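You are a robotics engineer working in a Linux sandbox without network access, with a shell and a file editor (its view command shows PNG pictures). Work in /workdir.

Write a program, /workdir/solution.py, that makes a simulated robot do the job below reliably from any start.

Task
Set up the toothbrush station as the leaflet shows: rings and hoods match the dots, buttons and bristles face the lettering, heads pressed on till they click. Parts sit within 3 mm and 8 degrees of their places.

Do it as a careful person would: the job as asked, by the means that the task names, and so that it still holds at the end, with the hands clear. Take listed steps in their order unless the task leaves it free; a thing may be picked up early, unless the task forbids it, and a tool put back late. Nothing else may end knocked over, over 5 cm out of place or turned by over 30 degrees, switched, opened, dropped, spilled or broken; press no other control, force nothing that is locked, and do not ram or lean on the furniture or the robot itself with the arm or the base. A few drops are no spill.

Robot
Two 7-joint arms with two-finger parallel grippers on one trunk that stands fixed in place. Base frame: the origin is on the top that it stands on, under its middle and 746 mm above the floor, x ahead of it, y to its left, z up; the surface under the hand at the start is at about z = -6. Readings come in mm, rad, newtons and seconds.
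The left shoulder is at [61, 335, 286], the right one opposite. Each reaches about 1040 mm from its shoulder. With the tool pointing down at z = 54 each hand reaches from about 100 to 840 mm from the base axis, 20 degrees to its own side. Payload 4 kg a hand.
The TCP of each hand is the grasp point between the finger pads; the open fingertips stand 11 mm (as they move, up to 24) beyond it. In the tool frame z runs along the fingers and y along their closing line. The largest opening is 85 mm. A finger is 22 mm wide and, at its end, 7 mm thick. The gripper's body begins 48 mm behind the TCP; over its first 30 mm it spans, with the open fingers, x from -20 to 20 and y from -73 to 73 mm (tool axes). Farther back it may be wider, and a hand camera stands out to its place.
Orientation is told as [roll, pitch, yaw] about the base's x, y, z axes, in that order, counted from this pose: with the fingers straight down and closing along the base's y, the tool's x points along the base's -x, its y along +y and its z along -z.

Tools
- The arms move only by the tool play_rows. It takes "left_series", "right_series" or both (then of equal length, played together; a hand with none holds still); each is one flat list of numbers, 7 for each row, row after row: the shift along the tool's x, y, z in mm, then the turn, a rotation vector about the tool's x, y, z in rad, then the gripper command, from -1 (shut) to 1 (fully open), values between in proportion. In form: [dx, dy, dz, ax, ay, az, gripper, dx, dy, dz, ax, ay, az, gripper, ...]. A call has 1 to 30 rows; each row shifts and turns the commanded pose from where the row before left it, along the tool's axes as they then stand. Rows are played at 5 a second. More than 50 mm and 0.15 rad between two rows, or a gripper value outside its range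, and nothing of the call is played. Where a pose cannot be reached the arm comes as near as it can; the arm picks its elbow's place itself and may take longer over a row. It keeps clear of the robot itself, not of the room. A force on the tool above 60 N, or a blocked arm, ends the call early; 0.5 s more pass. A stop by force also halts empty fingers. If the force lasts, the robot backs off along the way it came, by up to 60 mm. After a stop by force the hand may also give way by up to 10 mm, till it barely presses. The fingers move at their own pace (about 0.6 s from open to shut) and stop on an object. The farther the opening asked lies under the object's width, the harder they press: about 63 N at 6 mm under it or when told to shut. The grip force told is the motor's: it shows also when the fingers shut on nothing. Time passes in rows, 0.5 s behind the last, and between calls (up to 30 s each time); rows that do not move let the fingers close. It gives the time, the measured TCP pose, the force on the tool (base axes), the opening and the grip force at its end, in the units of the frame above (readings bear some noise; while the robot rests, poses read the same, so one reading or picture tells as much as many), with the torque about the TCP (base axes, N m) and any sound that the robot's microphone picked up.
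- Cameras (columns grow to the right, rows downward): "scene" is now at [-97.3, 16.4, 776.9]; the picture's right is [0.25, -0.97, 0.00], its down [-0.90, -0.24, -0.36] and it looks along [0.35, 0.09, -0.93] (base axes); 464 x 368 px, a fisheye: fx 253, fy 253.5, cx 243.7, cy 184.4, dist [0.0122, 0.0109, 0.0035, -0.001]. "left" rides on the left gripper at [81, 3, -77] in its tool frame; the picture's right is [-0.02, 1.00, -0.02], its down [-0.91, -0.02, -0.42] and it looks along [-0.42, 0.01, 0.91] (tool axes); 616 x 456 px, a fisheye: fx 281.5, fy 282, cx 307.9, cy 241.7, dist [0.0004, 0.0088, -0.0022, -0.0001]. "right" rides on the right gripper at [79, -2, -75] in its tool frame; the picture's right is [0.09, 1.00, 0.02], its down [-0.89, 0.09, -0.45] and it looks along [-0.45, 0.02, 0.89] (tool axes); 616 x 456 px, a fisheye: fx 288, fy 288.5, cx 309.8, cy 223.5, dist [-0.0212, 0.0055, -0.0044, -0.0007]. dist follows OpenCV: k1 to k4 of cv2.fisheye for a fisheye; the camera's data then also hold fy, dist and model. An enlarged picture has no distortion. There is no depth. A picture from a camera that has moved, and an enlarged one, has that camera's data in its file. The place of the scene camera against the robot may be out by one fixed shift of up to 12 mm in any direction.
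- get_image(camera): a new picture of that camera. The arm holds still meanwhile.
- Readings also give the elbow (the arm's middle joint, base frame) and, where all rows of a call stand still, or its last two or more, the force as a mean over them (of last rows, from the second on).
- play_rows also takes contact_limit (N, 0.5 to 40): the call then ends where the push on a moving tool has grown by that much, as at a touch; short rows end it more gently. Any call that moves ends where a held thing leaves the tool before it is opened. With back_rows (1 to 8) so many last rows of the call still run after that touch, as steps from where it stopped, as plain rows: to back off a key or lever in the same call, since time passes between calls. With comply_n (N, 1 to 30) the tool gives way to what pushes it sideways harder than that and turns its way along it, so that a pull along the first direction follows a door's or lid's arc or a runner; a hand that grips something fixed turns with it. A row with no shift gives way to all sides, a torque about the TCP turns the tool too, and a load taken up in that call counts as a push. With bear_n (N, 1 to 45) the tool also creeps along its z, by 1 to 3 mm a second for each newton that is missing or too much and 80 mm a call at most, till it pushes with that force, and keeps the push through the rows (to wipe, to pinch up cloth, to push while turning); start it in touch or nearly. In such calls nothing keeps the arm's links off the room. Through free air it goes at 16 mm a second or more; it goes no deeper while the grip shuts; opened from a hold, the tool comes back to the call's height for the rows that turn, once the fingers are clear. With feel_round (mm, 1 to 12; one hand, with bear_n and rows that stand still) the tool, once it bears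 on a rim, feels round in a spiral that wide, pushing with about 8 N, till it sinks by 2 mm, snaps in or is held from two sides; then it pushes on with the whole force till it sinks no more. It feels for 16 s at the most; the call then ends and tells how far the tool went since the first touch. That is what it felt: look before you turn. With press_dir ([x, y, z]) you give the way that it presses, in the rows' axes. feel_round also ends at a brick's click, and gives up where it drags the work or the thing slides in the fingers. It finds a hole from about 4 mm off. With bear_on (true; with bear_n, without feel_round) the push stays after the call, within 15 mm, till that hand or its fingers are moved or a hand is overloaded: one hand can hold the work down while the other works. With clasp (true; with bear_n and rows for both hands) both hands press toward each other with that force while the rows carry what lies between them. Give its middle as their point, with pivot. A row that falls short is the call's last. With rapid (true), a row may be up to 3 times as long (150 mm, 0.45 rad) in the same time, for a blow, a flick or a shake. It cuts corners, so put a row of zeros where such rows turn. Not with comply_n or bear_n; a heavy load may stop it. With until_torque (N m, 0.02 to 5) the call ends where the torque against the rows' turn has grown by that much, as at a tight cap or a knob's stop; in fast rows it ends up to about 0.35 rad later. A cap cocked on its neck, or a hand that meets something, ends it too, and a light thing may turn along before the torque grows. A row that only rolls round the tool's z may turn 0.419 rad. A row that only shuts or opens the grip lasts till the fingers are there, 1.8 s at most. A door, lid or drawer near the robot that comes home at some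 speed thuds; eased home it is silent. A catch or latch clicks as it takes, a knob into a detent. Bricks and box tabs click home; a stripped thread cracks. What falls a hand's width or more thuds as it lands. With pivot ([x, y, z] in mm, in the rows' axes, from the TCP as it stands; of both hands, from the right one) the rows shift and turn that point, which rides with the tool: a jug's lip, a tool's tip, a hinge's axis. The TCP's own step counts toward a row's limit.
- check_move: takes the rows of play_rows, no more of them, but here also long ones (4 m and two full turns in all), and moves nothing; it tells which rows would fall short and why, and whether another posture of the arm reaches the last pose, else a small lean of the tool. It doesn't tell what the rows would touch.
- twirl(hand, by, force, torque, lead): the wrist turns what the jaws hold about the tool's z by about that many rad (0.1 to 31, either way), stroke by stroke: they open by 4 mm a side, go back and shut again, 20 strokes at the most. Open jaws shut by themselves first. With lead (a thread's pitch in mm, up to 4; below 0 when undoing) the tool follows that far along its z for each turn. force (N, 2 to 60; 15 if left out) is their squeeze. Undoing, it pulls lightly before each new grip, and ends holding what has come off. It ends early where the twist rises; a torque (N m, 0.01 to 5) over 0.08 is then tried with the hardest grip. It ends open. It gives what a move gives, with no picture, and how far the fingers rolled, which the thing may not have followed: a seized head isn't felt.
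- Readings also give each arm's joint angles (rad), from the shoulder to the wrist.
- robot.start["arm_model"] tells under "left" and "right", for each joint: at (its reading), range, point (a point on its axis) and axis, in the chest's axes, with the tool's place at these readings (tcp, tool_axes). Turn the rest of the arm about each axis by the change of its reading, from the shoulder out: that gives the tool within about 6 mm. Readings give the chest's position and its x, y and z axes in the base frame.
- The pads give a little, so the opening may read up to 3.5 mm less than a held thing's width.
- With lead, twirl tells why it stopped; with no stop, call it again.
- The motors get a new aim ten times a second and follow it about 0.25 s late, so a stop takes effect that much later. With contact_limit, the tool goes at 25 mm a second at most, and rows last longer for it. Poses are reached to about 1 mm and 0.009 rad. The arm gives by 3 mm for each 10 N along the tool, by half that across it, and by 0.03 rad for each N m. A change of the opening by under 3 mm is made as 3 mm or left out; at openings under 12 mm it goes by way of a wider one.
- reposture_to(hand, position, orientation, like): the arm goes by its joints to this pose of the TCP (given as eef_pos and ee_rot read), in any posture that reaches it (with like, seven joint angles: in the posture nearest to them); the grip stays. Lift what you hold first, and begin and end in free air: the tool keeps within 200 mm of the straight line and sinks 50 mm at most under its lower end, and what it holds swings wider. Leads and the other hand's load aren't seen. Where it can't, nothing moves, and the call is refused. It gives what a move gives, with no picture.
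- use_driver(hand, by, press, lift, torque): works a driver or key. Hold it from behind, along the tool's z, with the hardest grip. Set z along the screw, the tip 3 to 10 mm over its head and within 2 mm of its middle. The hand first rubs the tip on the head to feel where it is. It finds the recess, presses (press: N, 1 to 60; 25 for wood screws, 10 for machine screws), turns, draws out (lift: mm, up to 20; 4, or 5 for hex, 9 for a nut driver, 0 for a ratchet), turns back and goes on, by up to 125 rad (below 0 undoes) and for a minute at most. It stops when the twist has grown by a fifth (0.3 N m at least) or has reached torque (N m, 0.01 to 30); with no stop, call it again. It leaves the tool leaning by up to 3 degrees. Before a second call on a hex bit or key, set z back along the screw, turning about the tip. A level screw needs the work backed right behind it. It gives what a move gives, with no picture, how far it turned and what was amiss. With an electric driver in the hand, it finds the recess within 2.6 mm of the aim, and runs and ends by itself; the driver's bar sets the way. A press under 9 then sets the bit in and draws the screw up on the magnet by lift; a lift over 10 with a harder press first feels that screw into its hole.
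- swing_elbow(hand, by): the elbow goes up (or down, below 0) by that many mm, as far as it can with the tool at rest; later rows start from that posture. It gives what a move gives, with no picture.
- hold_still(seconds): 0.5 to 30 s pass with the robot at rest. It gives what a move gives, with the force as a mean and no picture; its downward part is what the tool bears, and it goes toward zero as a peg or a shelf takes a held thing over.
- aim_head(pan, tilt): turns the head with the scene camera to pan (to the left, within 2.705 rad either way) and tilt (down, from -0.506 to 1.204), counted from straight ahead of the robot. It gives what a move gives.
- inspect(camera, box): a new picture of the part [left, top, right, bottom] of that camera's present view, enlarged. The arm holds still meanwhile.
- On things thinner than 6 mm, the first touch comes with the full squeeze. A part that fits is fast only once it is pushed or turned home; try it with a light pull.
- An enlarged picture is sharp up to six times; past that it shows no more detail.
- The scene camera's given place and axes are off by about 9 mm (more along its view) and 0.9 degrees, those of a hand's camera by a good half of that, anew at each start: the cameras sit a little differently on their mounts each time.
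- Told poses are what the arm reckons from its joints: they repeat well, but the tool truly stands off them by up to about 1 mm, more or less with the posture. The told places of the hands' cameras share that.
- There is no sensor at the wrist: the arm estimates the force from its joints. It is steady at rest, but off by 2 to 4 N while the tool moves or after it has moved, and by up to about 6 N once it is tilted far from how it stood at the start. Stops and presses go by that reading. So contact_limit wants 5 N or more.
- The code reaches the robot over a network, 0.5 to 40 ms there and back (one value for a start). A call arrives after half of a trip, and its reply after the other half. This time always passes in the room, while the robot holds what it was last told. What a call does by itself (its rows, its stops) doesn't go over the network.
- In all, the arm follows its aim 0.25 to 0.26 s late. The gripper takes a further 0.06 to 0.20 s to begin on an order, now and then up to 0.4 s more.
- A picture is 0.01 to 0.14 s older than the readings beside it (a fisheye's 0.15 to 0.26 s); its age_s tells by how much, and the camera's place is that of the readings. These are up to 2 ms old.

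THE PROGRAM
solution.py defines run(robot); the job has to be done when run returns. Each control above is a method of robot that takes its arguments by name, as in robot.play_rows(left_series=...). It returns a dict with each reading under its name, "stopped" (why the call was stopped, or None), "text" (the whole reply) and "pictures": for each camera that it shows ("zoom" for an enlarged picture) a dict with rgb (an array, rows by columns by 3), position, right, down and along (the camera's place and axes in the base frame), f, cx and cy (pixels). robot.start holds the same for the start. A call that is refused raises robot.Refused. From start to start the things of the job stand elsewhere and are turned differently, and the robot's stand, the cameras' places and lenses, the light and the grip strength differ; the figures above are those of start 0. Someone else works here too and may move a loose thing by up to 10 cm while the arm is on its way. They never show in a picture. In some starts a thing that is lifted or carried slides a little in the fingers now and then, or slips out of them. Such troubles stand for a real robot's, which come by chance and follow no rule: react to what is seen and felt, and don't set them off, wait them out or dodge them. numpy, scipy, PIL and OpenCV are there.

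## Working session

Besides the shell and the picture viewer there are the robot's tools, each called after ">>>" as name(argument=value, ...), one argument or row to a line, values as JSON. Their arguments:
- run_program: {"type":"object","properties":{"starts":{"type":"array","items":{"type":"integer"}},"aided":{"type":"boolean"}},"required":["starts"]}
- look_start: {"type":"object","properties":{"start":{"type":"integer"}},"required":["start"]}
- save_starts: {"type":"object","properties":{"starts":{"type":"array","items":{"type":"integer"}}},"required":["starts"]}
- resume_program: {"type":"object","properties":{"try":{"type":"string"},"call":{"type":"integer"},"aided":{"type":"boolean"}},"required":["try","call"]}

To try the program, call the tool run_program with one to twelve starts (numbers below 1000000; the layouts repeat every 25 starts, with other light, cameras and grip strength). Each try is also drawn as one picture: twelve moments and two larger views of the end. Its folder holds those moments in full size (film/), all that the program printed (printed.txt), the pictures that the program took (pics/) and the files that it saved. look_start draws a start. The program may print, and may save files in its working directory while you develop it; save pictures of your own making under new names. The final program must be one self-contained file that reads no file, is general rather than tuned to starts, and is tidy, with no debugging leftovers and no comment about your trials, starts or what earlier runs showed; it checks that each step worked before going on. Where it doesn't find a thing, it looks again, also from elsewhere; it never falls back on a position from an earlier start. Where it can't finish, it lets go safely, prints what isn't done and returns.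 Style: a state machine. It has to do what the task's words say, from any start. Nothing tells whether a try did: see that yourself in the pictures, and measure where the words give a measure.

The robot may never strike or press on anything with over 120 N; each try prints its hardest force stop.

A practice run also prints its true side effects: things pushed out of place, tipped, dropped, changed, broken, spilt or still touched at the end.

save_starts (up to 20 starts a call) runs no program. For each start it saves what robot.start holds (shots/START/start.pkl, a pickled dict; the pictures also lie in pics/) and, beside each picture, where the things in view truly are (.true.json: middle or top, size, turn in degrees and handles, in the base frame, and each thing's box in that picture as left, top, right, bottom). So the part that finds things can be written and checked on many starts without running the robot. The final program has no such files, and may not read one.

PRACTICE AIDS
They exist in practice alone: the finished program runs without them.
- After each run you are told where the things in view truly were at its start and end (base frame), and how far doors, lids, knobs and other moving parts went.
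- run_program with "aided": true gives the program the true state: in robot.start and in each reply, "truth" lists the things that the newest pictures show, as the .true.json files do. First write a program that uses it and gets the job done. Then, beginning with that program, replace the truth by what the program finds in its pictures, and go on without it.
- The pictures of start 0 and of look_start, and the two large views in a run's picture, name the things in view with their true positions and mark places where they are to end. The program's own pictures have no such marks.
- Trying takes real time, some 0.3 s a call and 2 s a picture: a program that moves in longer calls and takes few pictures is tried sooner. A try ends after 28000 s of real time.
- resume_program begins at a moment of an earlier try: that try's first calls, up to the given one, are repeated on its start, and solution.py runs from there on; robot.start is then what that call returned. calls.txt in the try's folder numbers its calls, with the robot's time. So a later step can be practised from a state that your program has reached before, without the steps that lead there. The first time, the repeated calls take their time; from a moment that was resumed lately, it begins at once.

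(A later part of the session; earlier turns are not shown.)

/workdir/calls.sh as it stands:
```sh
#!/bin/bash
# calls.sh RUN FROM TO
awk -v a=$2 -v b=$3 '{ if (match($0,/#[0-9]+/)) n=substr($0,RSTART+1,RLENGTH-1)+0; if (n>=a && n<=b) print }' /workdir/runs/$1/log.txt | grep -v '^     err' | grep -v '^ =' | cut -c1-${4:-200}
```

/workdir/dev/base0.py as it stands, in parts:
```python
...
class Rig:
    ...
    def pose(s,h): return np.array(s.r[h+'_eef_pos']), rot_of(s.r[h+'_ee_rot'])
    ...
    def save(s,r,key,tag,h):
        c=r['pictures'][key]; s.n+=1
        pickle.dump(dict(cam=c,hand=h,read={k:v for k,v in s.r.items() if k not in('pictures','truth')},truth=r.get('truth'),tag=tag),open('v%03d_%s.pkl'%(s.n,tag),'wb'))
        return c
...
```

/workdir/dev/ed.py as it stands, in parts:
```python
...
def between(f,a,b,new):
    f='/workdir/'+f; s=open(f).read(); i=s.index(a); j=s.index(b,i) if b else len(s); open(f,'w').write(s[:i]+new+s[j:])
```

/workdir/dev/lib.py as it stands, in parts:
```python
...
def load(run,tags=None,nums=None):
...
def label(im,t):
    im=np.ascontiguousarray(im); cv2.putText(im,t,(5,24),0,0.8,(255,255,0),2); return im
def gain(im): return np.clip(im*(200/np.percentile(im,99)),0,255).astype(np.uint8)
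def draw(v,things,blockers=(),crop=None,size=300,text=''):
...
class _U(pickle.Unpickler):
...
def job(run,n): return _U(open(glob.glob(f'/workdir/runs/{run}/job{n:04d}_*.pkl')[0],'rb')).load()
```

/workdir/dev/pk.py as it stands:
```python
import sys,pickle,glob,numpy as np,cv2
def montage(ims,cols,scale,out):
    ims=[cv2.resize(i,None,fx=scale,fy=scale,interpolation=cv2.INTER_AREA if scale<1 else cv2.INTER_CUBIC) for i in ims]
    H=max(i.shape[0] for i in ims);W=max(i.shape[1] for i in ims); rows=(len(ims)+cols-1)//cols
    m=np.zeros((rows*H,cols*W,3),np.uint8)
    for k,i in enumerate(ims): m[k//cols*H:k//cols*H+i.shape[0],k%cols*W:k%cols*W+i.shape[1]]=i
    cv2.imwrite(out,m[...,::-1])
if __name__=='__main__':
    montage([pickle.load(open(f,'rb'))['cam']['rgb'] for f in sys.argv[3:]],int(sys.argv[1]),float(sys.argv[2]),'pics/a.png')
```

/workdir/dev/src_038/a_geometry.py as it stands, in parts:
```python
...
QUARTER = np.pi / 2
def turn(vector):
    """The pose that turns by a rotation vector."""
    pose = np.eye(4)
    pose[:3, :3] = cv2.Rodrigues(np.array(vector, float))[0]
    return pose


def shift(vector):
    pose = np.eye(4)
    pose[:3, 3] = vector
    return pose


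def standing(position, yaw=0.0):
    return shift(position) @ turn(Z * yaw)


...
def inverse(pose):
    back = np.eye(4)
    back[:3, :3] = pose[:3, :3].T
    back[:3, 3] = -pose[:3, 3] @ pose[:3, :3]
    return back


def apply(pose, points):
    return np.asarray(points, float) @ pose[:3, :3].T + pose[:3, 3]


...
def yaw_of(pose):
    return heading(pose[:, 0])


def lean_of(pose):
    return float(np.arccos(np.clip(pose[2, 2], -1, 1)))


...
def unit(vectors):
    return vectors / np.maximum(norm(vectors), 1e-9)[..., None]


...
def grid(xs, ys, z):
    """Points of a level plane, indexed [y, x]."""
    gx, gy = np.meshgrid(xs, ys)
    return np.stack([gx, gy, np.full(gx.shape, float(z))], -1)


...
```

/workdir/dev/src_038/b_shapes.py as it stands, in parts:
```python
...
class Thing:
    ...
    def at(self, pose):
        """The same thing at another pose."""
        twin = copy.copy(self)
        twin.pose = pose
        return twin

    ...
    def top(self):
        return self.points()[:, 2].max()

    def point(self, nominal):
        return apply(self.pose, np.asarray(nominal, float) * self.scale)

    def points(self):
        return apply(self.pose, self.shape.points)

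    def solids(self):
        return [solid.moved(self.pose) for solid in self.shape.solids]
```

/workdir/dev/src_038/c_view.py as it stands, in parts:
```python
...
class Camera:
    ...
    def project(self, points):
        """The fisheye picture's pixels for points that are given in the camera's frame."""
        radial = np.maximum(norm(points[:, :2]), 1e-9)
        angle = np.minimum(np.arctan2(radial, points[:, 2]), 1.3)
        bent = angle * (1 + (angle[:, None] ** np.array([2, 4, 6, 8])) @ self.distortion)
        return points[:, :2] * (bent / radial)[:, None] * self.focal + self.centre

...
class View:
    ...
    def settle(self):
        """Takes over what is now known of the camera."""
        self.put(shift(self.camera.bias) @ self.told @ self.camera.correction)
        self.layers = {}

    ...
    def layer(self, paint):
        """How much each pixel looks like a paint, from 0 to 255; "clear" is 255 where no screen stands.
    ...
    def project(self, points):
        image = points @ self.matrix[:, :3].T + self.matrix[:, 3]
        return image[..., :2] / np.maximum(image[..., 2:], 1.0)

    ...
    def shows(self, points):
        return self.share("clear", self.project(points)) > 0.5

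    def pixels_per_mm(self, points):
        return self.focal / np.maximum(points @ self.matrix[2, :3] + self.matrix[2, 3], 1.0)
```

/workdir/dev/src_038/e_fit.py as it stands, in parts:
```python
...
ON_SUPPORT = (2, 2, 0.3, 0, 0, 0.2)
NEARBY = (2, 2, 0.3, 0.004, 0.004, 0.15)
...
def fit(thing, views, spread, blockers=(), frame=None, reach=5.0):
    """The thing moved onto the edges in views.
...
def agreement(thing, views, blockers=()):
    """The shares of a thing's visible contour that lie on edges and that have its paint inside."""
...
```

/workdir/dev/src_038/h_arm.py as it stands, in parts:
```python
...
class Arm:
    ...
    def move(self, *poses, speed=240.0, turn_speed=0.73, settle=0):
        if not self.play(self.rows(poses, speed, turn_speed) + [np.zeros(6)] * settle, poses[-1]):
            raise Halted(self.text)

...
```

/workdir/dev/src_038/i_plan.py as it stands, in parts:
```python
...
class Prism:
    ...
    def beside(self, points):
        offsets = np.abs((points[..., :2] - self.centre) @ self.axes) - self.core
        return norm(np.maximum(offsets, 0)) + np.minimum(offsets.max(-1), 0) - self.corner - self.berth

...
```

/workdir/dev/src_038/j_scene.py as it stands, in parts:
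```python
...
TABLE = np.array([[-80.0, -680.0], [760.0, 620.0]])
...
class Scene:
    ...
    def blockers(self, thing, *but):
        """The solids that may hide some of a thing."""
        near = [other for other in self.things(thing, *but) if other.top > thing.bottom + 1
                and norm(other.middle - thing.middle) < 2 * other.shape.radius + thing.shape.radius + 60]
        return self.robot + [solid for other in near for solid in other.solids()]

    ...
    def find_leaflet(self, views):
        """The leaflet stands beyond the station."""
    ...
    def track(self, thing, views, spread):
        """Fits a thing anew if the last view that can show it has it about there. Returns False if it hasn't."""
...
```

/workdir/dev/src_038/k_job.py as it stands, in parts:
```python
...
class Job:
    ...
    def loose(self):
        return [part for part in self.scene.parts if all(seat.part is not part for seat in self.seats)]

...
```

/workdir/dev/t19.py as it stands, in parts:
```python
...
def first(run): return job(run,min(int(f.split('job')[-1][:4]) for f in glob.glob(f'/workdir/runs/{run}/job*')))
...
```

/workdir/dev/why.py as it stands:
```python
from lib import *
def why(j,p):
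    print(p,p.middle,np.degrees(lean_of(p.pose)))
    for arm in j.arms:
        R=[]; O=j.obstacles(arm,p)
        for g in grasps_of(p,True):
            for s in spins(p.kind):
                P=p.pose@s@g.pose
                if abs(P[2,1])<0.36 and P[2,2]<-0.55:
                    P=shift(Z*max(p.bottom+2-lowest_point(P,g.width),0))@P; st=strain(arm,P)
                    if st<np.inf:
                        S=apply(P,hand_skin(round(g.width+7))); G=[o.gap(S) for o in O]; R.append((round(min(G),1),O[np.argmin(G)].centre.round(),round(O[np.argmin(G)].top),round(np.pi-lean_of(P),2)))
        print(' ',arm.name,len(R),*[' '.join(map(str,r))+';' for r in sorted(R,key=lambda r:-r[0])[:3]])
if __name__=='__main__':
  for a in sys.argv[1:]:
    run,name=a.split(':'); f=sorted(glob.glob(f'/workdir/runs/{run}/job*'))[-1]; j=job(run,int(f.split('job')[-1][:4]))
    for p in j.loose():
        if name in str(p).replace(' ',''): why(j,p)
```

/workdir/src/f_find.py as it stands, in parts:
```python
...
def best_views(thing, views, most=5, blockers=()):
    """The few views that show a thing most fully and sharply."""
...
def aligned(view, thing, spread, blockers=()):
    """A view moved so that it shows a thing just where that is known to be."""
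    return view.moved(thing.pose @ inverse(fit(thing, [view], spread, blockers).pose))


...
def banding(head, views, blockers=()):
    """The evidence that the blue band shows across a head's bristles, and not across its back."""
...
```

View /tmp/a.png

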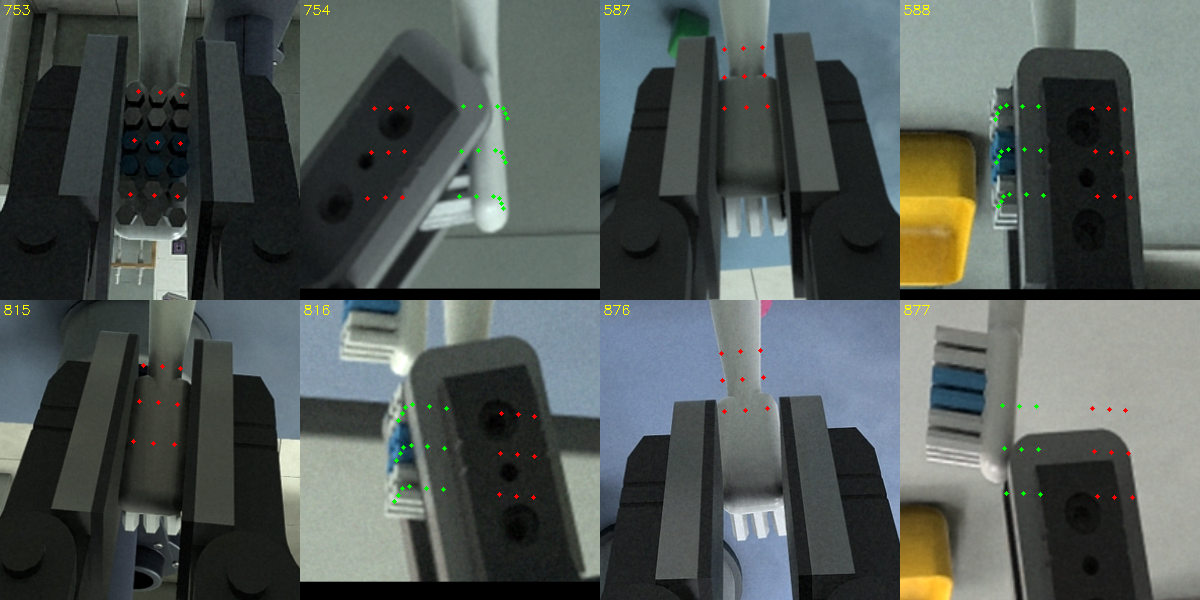

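```bash
cd /workdir/dev && python - <<'E'
from ed import *
between('src/f_find.py','def oriented(',None,'''def rolls(head):
    """Turns of a lying head about its own axis, also with the brush kept as high as it rests."""
    brush = np.vstack([solid.points for solid in head.shape.solids[2:]])
    up, middle = head.pose[2, :3], shift(head.shape.middle)
    for roll in (turn(Z * angle) for angle in np.arange(8) * np.pi / 4):
        rise = (brush @ up).min() - (apply(roll, brush) @ up).min()
        yield from (inverse(middle) @ turn(np.cross(Z, up) * pitch) @ roll @ middle for pitch in (0, rise / 72))


def oriented(thing, views, blockers=()):
    """Of the ways round that give about the same contour, the one that the views bear out."""
    if thing.kind == "handle":
        twists = [turn(Z * angle) for angle in np.arange(12) * np.pi / 6]
        views = [aligned(view, thing, (1.5, 1.5, 1, 0, 0, 0), blockers) for view in views]
    elif thing.kind == "hood":
        twists = [turn(X * flip) @ turn(Z * angle) for flip in (0, np.pi) for angle in (0, QUARTER)]
    elif thing.kind == "head" and lean_of(thing.pose) < 0.3:
        twists = [standing(Y * y, angle) @ shift(Y * -y) for y in (-2.6, 2) for angle in np.arange(6) * np.pi / 3]
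    elif thing.kind == "head":
        twists = rolls(thing)
    elif thing.kind == "tray" and lean_of(thing.pose) > 0.5:
        twists = [turn(X * QUARTER * quarters) for quarters in range(4)]
    else:
        return thing
    middle = shift(thing.shape.middle)
    options = []
    for twist in twists:
        option = thing.at(thing.pose @ middle @ twist @ inverse(middle))
        option.pose = shift(Z * (thing.bottom - option.bottom)) @ option.pose
        options.append(fit(option, views, ON_SUPPORT, blockers))
    evidence = {"handle": shade, "hood": shade, "head": banding}.get(thing.kind, lambda *_: 0)
    return max(options, key=lambda option: 4 * agreement(option, views, blockers)[0] + 0.1 * (option is options[0])
               + evidence(option, views, blockers))
''')
E
cat > t36.py <<'E'
from lib import *
from lib import _U
from PIL import Image
ims=[]
def roll(p): return np.degrees(np.arctan2(p.pose[2,0],-p.pose[2,1]))
for f in sorted(glob.glob('/workdir/runs/03[3-8]*/job*_APPROACH.pkl')):
    run=f.split('/')[3]; n=int(f.split('job')[-1][:4])
    try: j=_U(open(f,'rb')).load()
    except Exception: continue
    p=j.move.part
    if p.kind!='head' or lean_of(p.pose)<0.3: continue
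    V=load(run,['APPROACH'],range(n,n+12))[:2]
    if len(V)<2: continue
    S=j.scene; S.track(p,V[:1],ON_SUPPORT); B=S.blockers(p); t=time.time()
    q=oriented(p,V,B); t=time.time()-t
    # from wrong starts
    T=list(rolls(q)); m=shift(q.shape.middle)
    W=[oriented(fit(q.at(q.pose@m@T[k]@inverse(m)),V[:1],ON_SUPPORT,B),V,B) for k in (5,9,13)]
    print(run[1:3],run[9:],n,'was %.0f now %.0f'%(roll(p),roll(q)),'from wrong',[int(roll(w)) for w in W],'band %.2f ag %.2f'%(banding(q,V,B),agreement(q,V,B)[0]),'%.1fs'%t,flush=True)
    ims.append(draw(V[1],[fit(q,V[1:],NEARBY,B)],crop=q.points(),size=200,text='%s %d'%(run[9:],n)))
while len(ims)%6: ims.append(ims[0]*0)
Image.fromarray(np.vstack([np.hstack(ims[i:i+6]) for i in range(0,len(ims),6)])).save('/tmp/a.png')
E
python t36.py
```

```text
34 27 564 was 180 now 180 from wrong [-180, -180, -180] band 0.00 ag 0.34 0.4s
34 32 1337 was 180 now 180 from wrong [-180, -180, -180] band -0.04 ag 0.88 0.4s
34 32 1356 was -180 now -180 from wrong [-179, -179, -179] band -0.00 ag 0.90 0.4s
34 32 1385 was 95 now -175 from wrong [4, 4, 4] band -0.02 ag 0.24 0.4s
34 32 1406 was 0 now 0 from wrong [0, 45, 0] band 0.56 ag 0.86 0.4s
34 32 1425 was -0 now -0 from wrong [0, 0, 0] band 1.38 ag 0.93 0.4s
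35 25 1032 was 95 now 95 from wrong [94, 94, 94] band 0.93 ag 0.86 0.4s
35 25 1064 was -95 now -95 from wrong [-94, -94, -94] band 1.10 ag 0.92 0.4s
35 25 1082 was -95 now -95 from wrong [-94, -94, -94] band 1.40 ag 0.92 0.4s
36 53 1260 was 95 now 95 from wrong [94, 94, 94] band 0.77 ag 0.88 0.4s
36 54 646 was -95 now -95 from wrong [-94, -94, -94] band 1.07 ag 0.88 0.4s
36 54 667 was -95 now -95 from wrong [-94, -94, -94] band 1.40 ag 0.92 0.4s
36 59 700 was -95 now -95 from wrong [-94, -94, -94] band 1.18 ag 0.91 0.4s
36 59 720 was -95 now -95 from wrong [-94, -94, -94] band 1.23 ag 0.80 0.4s
36 59 767 was -5 now -5 from wrong [-5, -5, -5] band 1.03 ag 0.89 0.4s
36 59 785 was -0 now -0 from wrong [0, 0, 0] band 0.45 ag 0.89 0.3s
37 50 1052 was -95 now -5 from wrong [-4, -4, -4] band 0.60 ag 0.82 0.3s
37 52 790 was 0 now -90 from wrong [-89, -89, -89] band 1.23 ag 0.93 0.3s
37 52 814 was -95 now -95 from wrong [-94, -94, -94] band 1.33 ag 0.89 0.3s
37 52 832 was -95 now -95 from wrong [-94, -94, -94] band 0.63 ag 0.83 0.3s
37 52 868 was 0 now 0 from wrong [0, 0, 0] band 1.19 ag 0.89 0.4s
37 52 886 was 0 now 0 from wrong [0, 0, 0] band 0.66 ag 0.78 0.3s
37 59 807 was 95 now 95 from wrong [94, 94, 94] band 1.04 ag 0.94 0.4s
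37 59 829 was -95 now -95 from wrong [-94, -94, -94] band 0.66 ag 0.86 0.3s
37 59 877 was 95 now 95 from wrong [94, 94, 94] band 1.20 ag 0.93 0.4s
37 59 895 was 95 now 95 from wrong [94, 94, 94] band 1.40 ag 0.91 0.4s
38 10 690 was 180 now -45 from wrong [-44, -44, -44] band 0.71 ag 0.73 0.4s
38 10 738 was -180 now 0 from wrong [0, 0, 0] band 1.38 ag 0.91 0.4s
38 13 748 was 95 now 95 from wrong [94, 94, 94] band 1.02 ag 0.90 0.3s
38 13 766 was 95 now 95 from wrong [94, 94, 94] band 0.50 ag 0.88 0.3s
38 14 994 was -95 now -95 from wrong [-94, -94, -94] band 1.36 ag 0.83 0.4s
38 14 1016 was -95 now -95 from wrong [-94, -94, -94] band 0.58 ag 0.86 0.3s
38 14 1042 was 0 now -90 from wrong [-89, -89, -89] band 0.85 ag 0.91 0.3s
38 14 1069 was 180 now -90 from wrong [-89, -89, -89] band 1.16 ag 0.89 0.3s
38 14 1099 was -95 now -95 from wrong [-94, -94, -94] band 0.58 ag 0.81 0.3s
```

View /tmp/a.png

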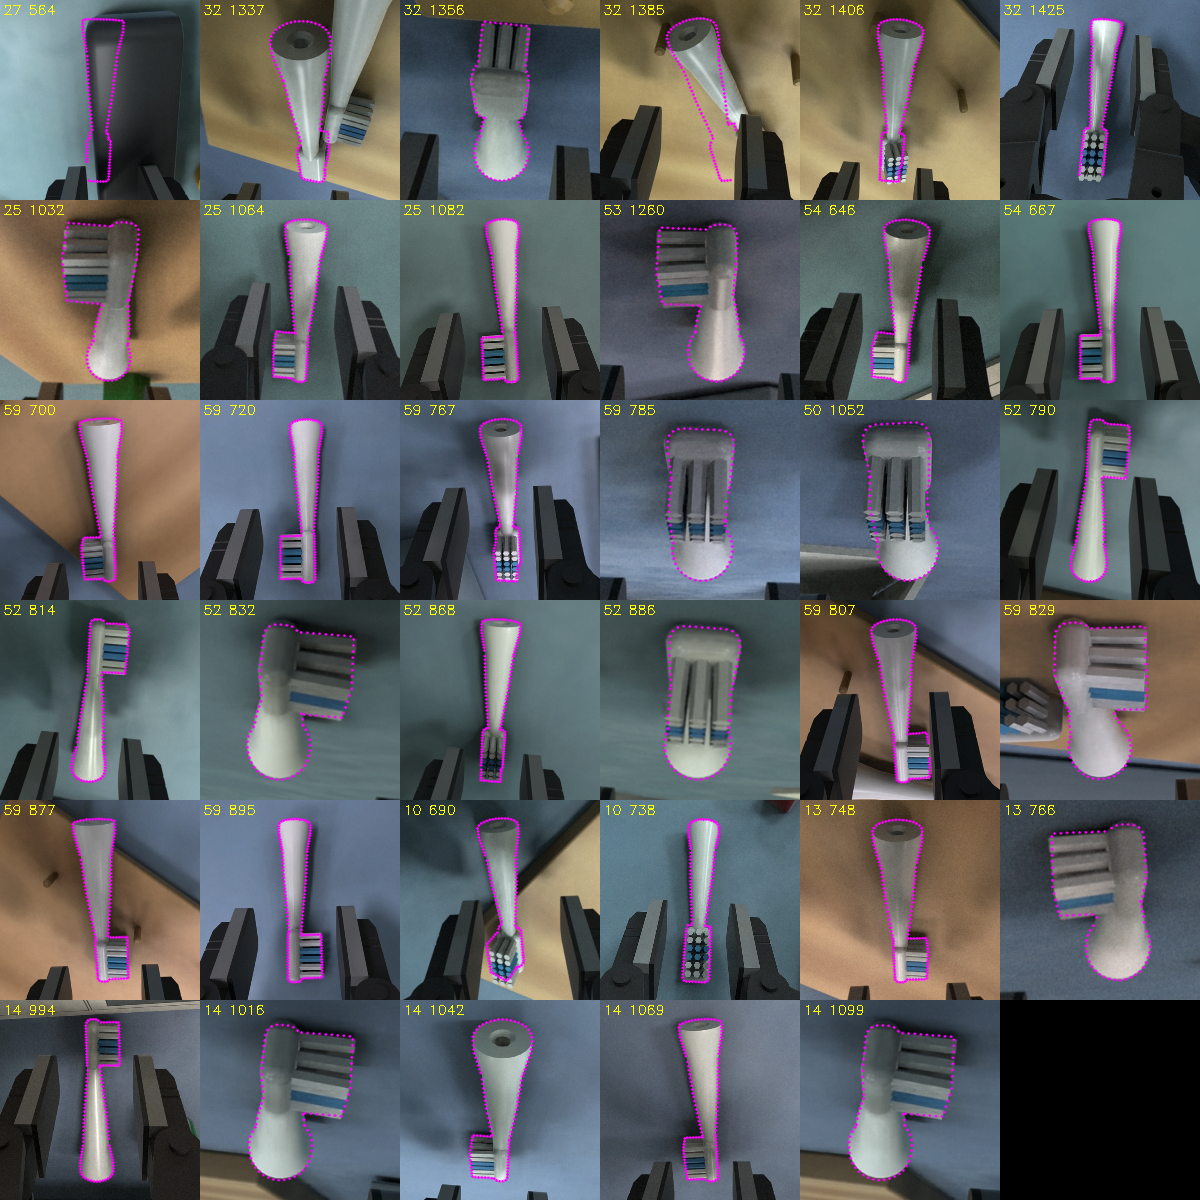

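```bash
cd /workdir && ./calls.sh 038_start14 1016 1027 190 | grep -v '^>>' | grep -E "==|#102[4-7]"; ./calls.sh 038_start14 1099 1112 190 | grep -v '^>>' | grep -E "==|#110[7-9]"; cd dev; python - <<'E'
from why import *
for run,n,k in (('038_start11',120,'timer'),('038_start12',119,'timer'),('038_start14',1221,'green hood')):
    import glob
    f=sorted(glob.glob(f'/workdir/runs/{run}/job*CHOOSE.pkl')); f=[x for x in f if int(x.split('job')[-1][:4])>n][0]
    j=job(run,int(f.split('job')[-1][:4]))
    from lib import _U
    j=_U(open(f,'rb')).load()
    for p in j.loose():
        if str(p)==k: why(j,p)
    print({k:(v.pose[:2,3].round(),round(np.degrees(yaw_of(v.pose)))) for k,v in j.scene.props.items()})
from PIL import Image
ims=[]
for run,lo,hi in (('038_start11',121,131),('038_start12',120,134),('038_start14',1222,1236)):
    V=load(run,nums=range(lo,hi))[:4]
    V+=V[:4-len(V)]
    for v in V: ims.append(label(cv2.resize(gain(v.raw),(300,300)),run[-2:]+' #%d'%v.number))
Image.fromarray(np.vstack([np.hstack(ims[i:i+4]) for i in range(0,len(ims),4)])).save('/tmp/a.png')
E
```

```text
== #1016 head DETOUR !! right cost 29.3 tilt 0.81 0.80 w 14.8 30 grasp [-20.06  -3.57  69.19] (206.2 -144.3 4.5 | -70.5° lean 92.0°) cpu 9.6
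   #1024 1627.5 play 1  r [138.3, -132.7, 44.2] [-0.119, -0.801, 0.007] F [-0.2, 0.9, 1.3] Tz -0.11 o 30.1 0.0 q [2.0, 0.8, -0.2, 2.4, 1.0, 0.8, -0.1]  
   #1025 1628.2 play 5 {'contact_limit': 8} r [138.4, -132.7, 44.1] [-0.119, -0.801, 0.007] F [-0.3, 0.9, 1.3] Tz -0.1 o 30.1 0.0 q [2.0, 0.8, -0.2, 2.4, 1.0, 0.8, -0.1]  ["right hand out of
   #1026 1628.9 play 1  r [138.4, -132.7, 44.1] [-0.119, -0.801, 0.007] F [-0.3, 0.9, 1.3] Tz -0.08 o 30.1 0.1 q [2.0, 0.8, -0.2, 2.4, 1.0, 0.8, -0.1]  
!! grasp -> SEARCH #1026 head ['head']
   #1027 1630.8 play 6  r [138.9, -133.2, 329.4] [-0.112, -0.796, -0.002] F [1.0, 0.1, -0.2] Tz -0.18 o 30.1 0.0 q [1.8, 0.0, -0.3, 2.1, 0.6, 1.6, 0.8]  
== #1099 head DETOUR !! right cost 35.2 tilt 0.81 0.80 w 14.8 30 grasp [-20.16  -3.56  69.17] (208.0 -152.0 4.6 | -71.7° lean 92.1°) cpu 9.7
   #1107 1823.8 play 5 {'contact_limit': 8} r [139.6, -138.5, 22.7] [-0.11, -0.799, -0.039] F [-1.9, 0.3, 2.0] Tz 0.02 o 30.8 0.2 q [1.4, 1.3, -1.0, 2.4, 1.2, 1.6, -0.6]  
   #1108 1825.0 play 1  r [139.5, -138.5, 22.9] [-0.11, -0.799, -0.039] F [-1.7, 0.0, 1.8] Tz 0.0 o 14.8 30.6 q [1.4, 1.3, -1.0, 2.4, 1.2, 1.6, -0.6]  
   #1109 1826.3 play 4  r [139.5, -138.9, 52.7] [-0.11, -0.797, -0.039] F [0.0, 2.6, -0.6] Tz -0.56 o 14.8 31.3 q [1.4, 1.2, -1.1, 2.4, 1.2, 1.6, -0.5]  
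timer [146.1  383.02  32.19] 0.0
  left 20 -6.8 [214. 331.] 130 0.5; -10.3 [220. 387.] 130 0.8; -10.9 [220. 387.] 130 0.65;
  right 42 -36.4 [280. 387.] 800 0.8; -36.4 [280. 387.] 800 0.8; -36.4 [280. 387.] 800 0.8;
{'station': (array([283.,   7.]), -84), 'leaflet': (array([432.,  63.]), -88), 'board': (array([ 304., -311.]), 94), 'rack': (array([217., 359.]), -97)}
timer [136.75 429.99  30.68] 0.0
  left 13 -8.2 [270. 383.] 133 0.65; -10.0 [270. 383.] 133 0.8; -10.3 [250. 438.] 133 0.5;
  right 32 -43.0 [280. 400.] 800 0.65; -43.0 [280. 400.] 800 0.8; -43.0 [280. 400.] 800 0.65;
{'station': (array([299.,  81.]), -94), 'leaflet': (array([469., 136.]), -84), 'board': (array([ 347., -255.]), 106), 'rack': (array([260., 411.]), -70)}
green hood [409.    45.48  10.4 ] 0.0
  left 27 -6.1 [343.  31.] 130 0.0; -8.2 [337.  78.] 130 0.65; -8.6 [343.  31.] 130 0.0;
  right 28 -6.1 [343.  31.] 130 0.0; -8.6 [343.  31.] 130 0.0; -8.8 [343.  31.] 130 0.25;
{'station': (array([313.,  50.]), -82), 'leaflet': (array([467., 111.]), -83), 'board': (array([ 367., -256.]), 102), 'rack': (array([297., 358.]), -65)}
```

View /tmp/a.png

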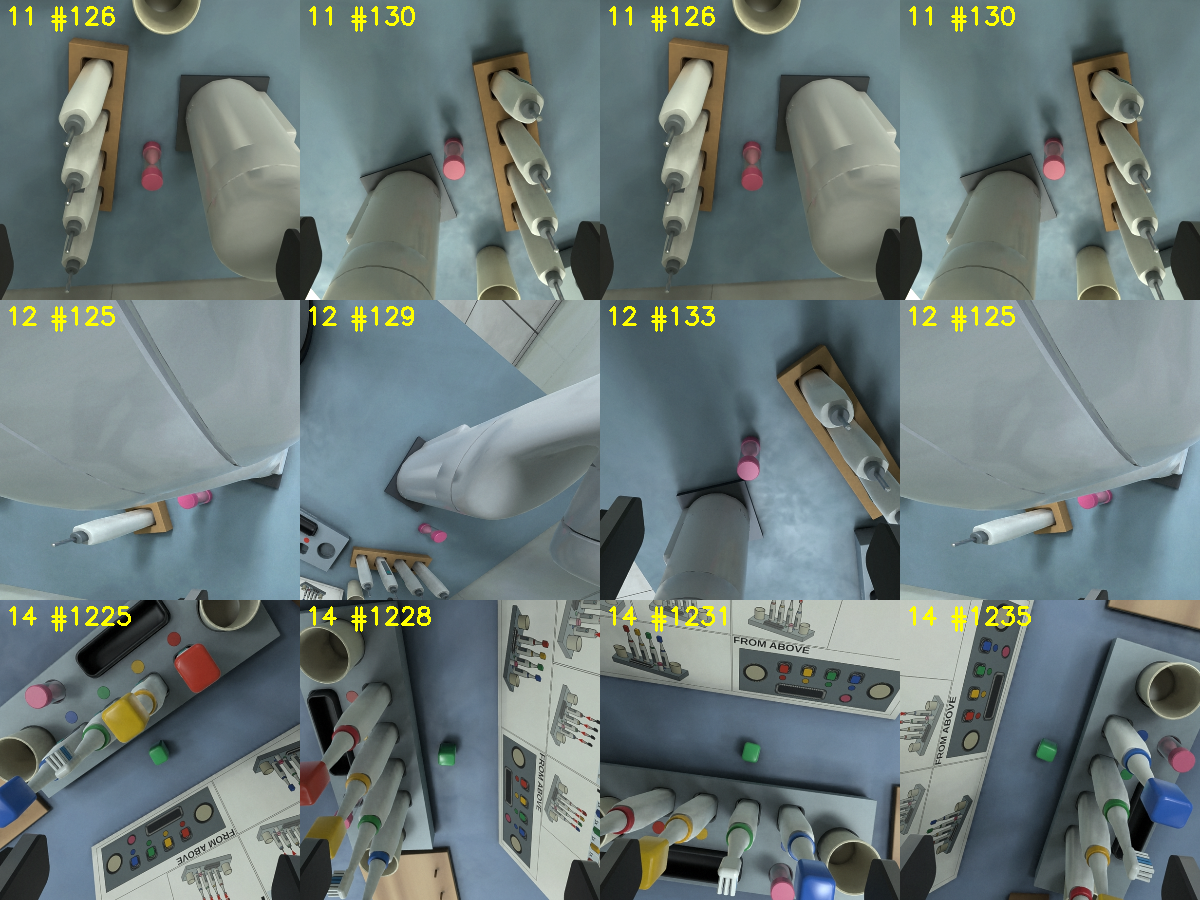

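```bash
cd /workdir && diff -rq src dev/src_038; cd dev && cat > t37.py <<'E'
from lib import *
from t19 import first
from PIL import Image
ims=[]
for run in sys.argv[1:]:
    j=first(run); L=j.scene.props['leaflet']
    c=L.point([(-210,151,261),(210,151,261),(210,2,4),(-210,2,4)]); P=np.linspace(np.linspace(c[0],c[1],8),np.linspace(c[3],c[2],8),8).reshape(-1,3)
    V=load(run,['SURVEY'],range(0,120)); nrm=unit(np.cross(c[1]-c[0],c[0]-c[3]))
    v=max(V,key=lambda v:v.shows(P).mean()**4*v.pixels_per_mm(c.mean(0))*abs(unit(v.eye-c.mean(0))@nrm))
    H=cv2.getPerspectiveTransform(v.project(c).astype(np.float32),np.float32([(0,0),(600,0),(600,420),(0,420)]))
    ims.append(gain(cv2.warpPerspective(v.raw,H,(600,420))))
while len(ims)%2: ims.append(ims[0]*0)
Image.fromarray(np.vstack([np.hstack(ims[i:i+2]) for i in range(0,len(ims),2)])).save('/tmp/a.png')
E
python t37.py 038_start10 038_start11 038_start12 038_start14
```

```text
Files src/f_find.py and dev/src_038/f_find.py differ
```

View /tmp/a.png

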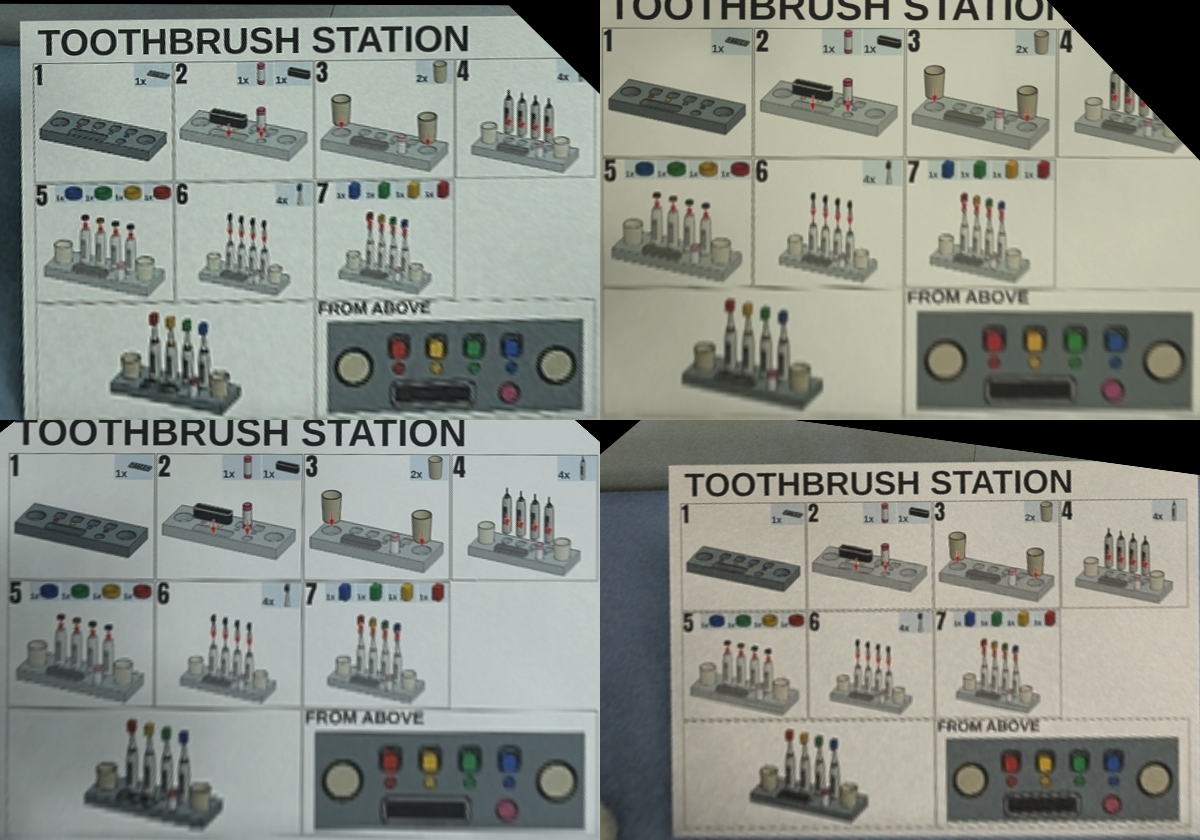

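```bash
cd /workdir/dev && cat > t38.py <<'E'
from lib import *
from t19 import first
from PIL import Image
import warnings; warnings.simplefilter('ignore')
ims=[]; A=np.array([[-250.,-900],[950,900]]); step=4.5
for run in sys.argv[1:]:
    j=first(run); S=j.scene; V=load(run,['SURVEY','CALIB'],range(0,125))
    cells=tuple(int(c)+1 for c in (A[1]-A[0])/step); plane=np.array([[step,0,A[0][0]],[0,step,A[0][1]],[0,0,S.table],[0,0,1]]); W=[]
    cam={a.name:a.camera for a in j.arms}
    for v in V:
        v.camera=cam[v.camera.name]; v.settle()
        w=lambda im: cv2.warpPerspective(im,v.matrix@plane,cells,flags=cv2.INTER_NEAREST|cv2.WARP_INVERSE_MAP)
        W.append(np.where(w(v.layer('clear'))[...,None]>0,w(v.rgb),np.nan))
    im=gain(np.nan_to_num(np.nanmedian(W,0)))
    px=lambda P:((P[:,:2]-A[0])/step).astype(np.int32)
    for t in S.props.values(): cv2.polylines(im,[cv2.convexHull(px(t.points()))],True,(255,0,255),1)
    cv2.rectangle(im,*px(TABLE).tolist(),(255,255,0),1)
    if hasattr(Scene,'find_top'):
        S.find_top(V); P=grid(np.arange(cells[0])*step+A[0][0],np.arange(cells[1])*step+A[0][1],0); im[np.abs(S.top.beside(P))<3]=(255,0,0)
    ims.append(label(im.transpose(1,0,2)[::-1,::-1],run[9:]))
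while len(ims)%3: ims.append(ims[0]*0)
Image.fromarray(np.vstack([np.hstack(ims[i:i+3]) for i in range(0,len(ims),3)])).save('/tmp/a.png')
E
python t38.py 038_start1{0,1,2,3,4} 037_start{50,52,55,59,78,81} 036_start54
```

```text
(no output)
```

View /tmp/a.png

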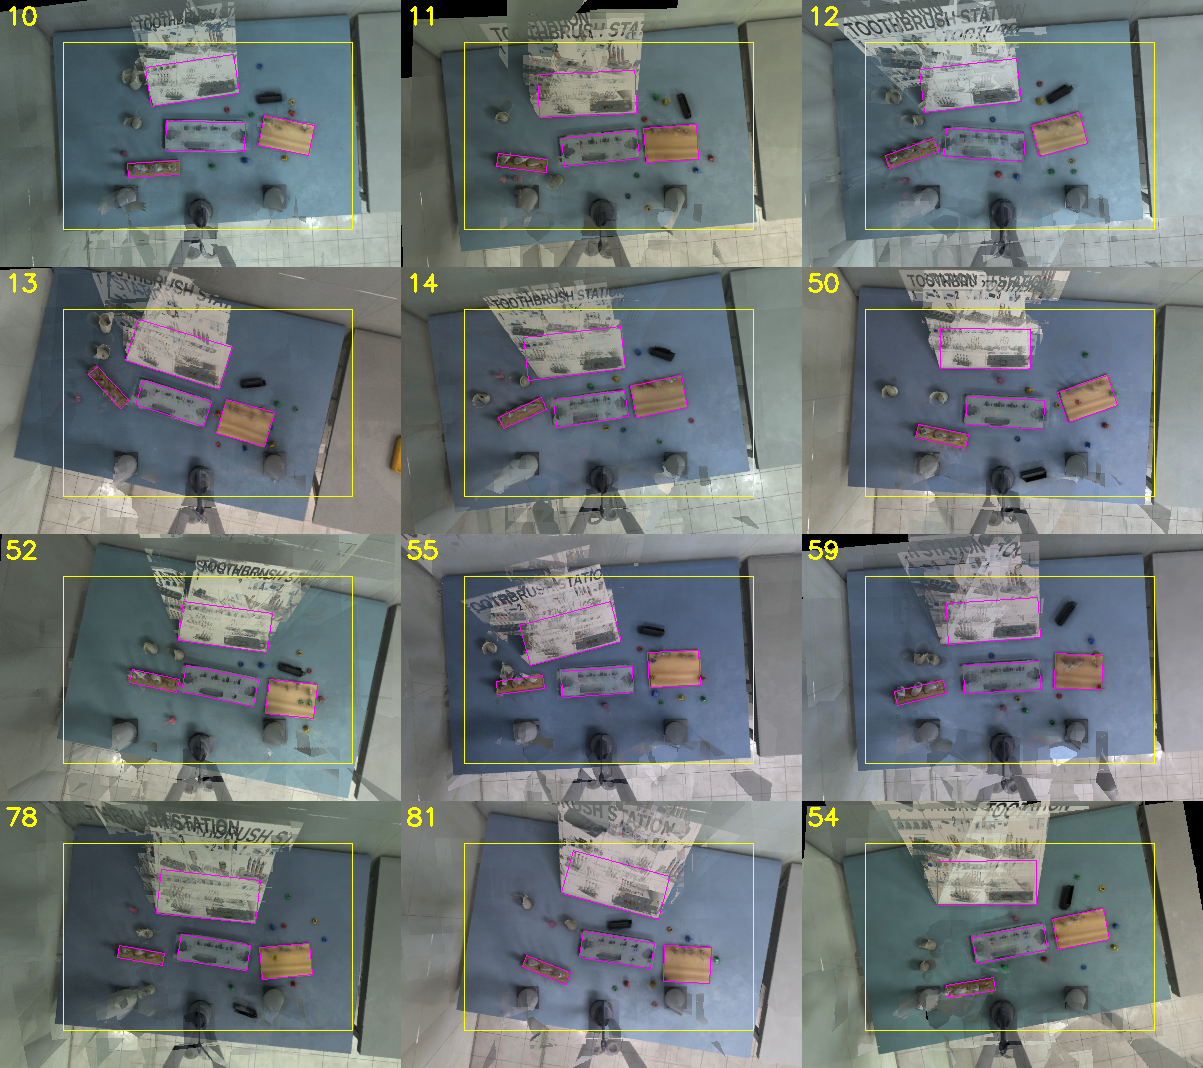

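```bash
cd /workdir/dev && cat > t39.py <<'E'
from lib import *
from t19 import first
from PIL import Image
ims=[]
def views(run,j):
    V=load(run,['SURVEY','CALIB'],range(0,125)); cam={a.name:a.camera for a in j.arms}
    for v in V: v.camera=cam[v.camera.name]; v.settle()
    return V
if __name__=='__main__':
  for run in sys.argv[1:]:
    j=first(run); S=j.scene; V=views(run,j); S.find_leaflet(V); L=S.props['leaflet']; B=best_views(L,V,12)
    print(run,L.scale,L.pose[:3,3],agreement(L,B))
    for v in B[:12:3]: ims.append(draw(v,[L],size=300,text=run[9:]))
  Image.fromarray(np.vstack([np.hstack(ims[i:i+4]) for i in range(0,len(ims),4)])).save('/tmp/a.png')
E
python t39.py 038_start1{4,1}; grep -n "^def \|^[A-Z_, ]* =" ../src/a_geometry.py; sed -n '/def balance/,$p' ../src/d_station.py
```

```text
038_start14 1.0440561022318637 [467.23 110.76  -3.51] (np.float64(0.5151644889061426), np.float32(0.6966074))
038_start11 1.0399165296240178 [431.82  62.85  -3.93] (np.float64(0.7216930976517996), np.float32(0.8775578))
21:X, Y, Z = np.eye(3)
22:QUARTER = np.pi / 2
25:def turn(vector):
32:def shift(vector):
38:def standing(position, yaw=0.0):
42:def at_height(pose, z):
46:def inverse(pose):
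53:def apply(pose, points):
57:def rotvec(pose):
61:def apart(first, second, distance, angle):
66:def heading(vector):
70:def yaw_of(pose):
74:def lean_of(pose):
78:def wrap(angle, period=2 * np.pi):
82:def norm(vectors):
86:def unit(vectors):
90:def outline(z, half_x, half_y=None, corner=None, at=(0.0, 0.0), steps=7):
103:def corners(xs, ys, zs):
107:def ball(centre, radius):
112:def area_round(points, margin):
116:def grid(xs, ys, z):
122:def peaks(score, radius, floor, most):
def balance(views, station):
    """Takes the tone of the station's top as each camera's neutral."""
    top = station.point([(x, y, STATION_TOP) for x in (-100, -50, 0, 50, 100) for y in (-2, 54)])
    for camera in {view.camera for view in views}:
        tones = [tone_of(sample(view.rgb, view.project(top)))[view.shows(top)] for view in views if view.camera is camera]
        camera.white = np.median(np.vstack(tones), 0)
    for view in views:
        view.settle()


def dot_colours(sightings):
    """The colours' names in the order of the station's columns."""
    tones = [np.median([tone for _, at, _, tone in sightings if at == index], 0) for index in range(4)]
    return max(itertools.permutations(DOT_TONES),
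               key=lambda names: sum(unit(tone) @ unit(np.array(DOT_TONES[name])) for tone, name in zip(tones, names)))
```

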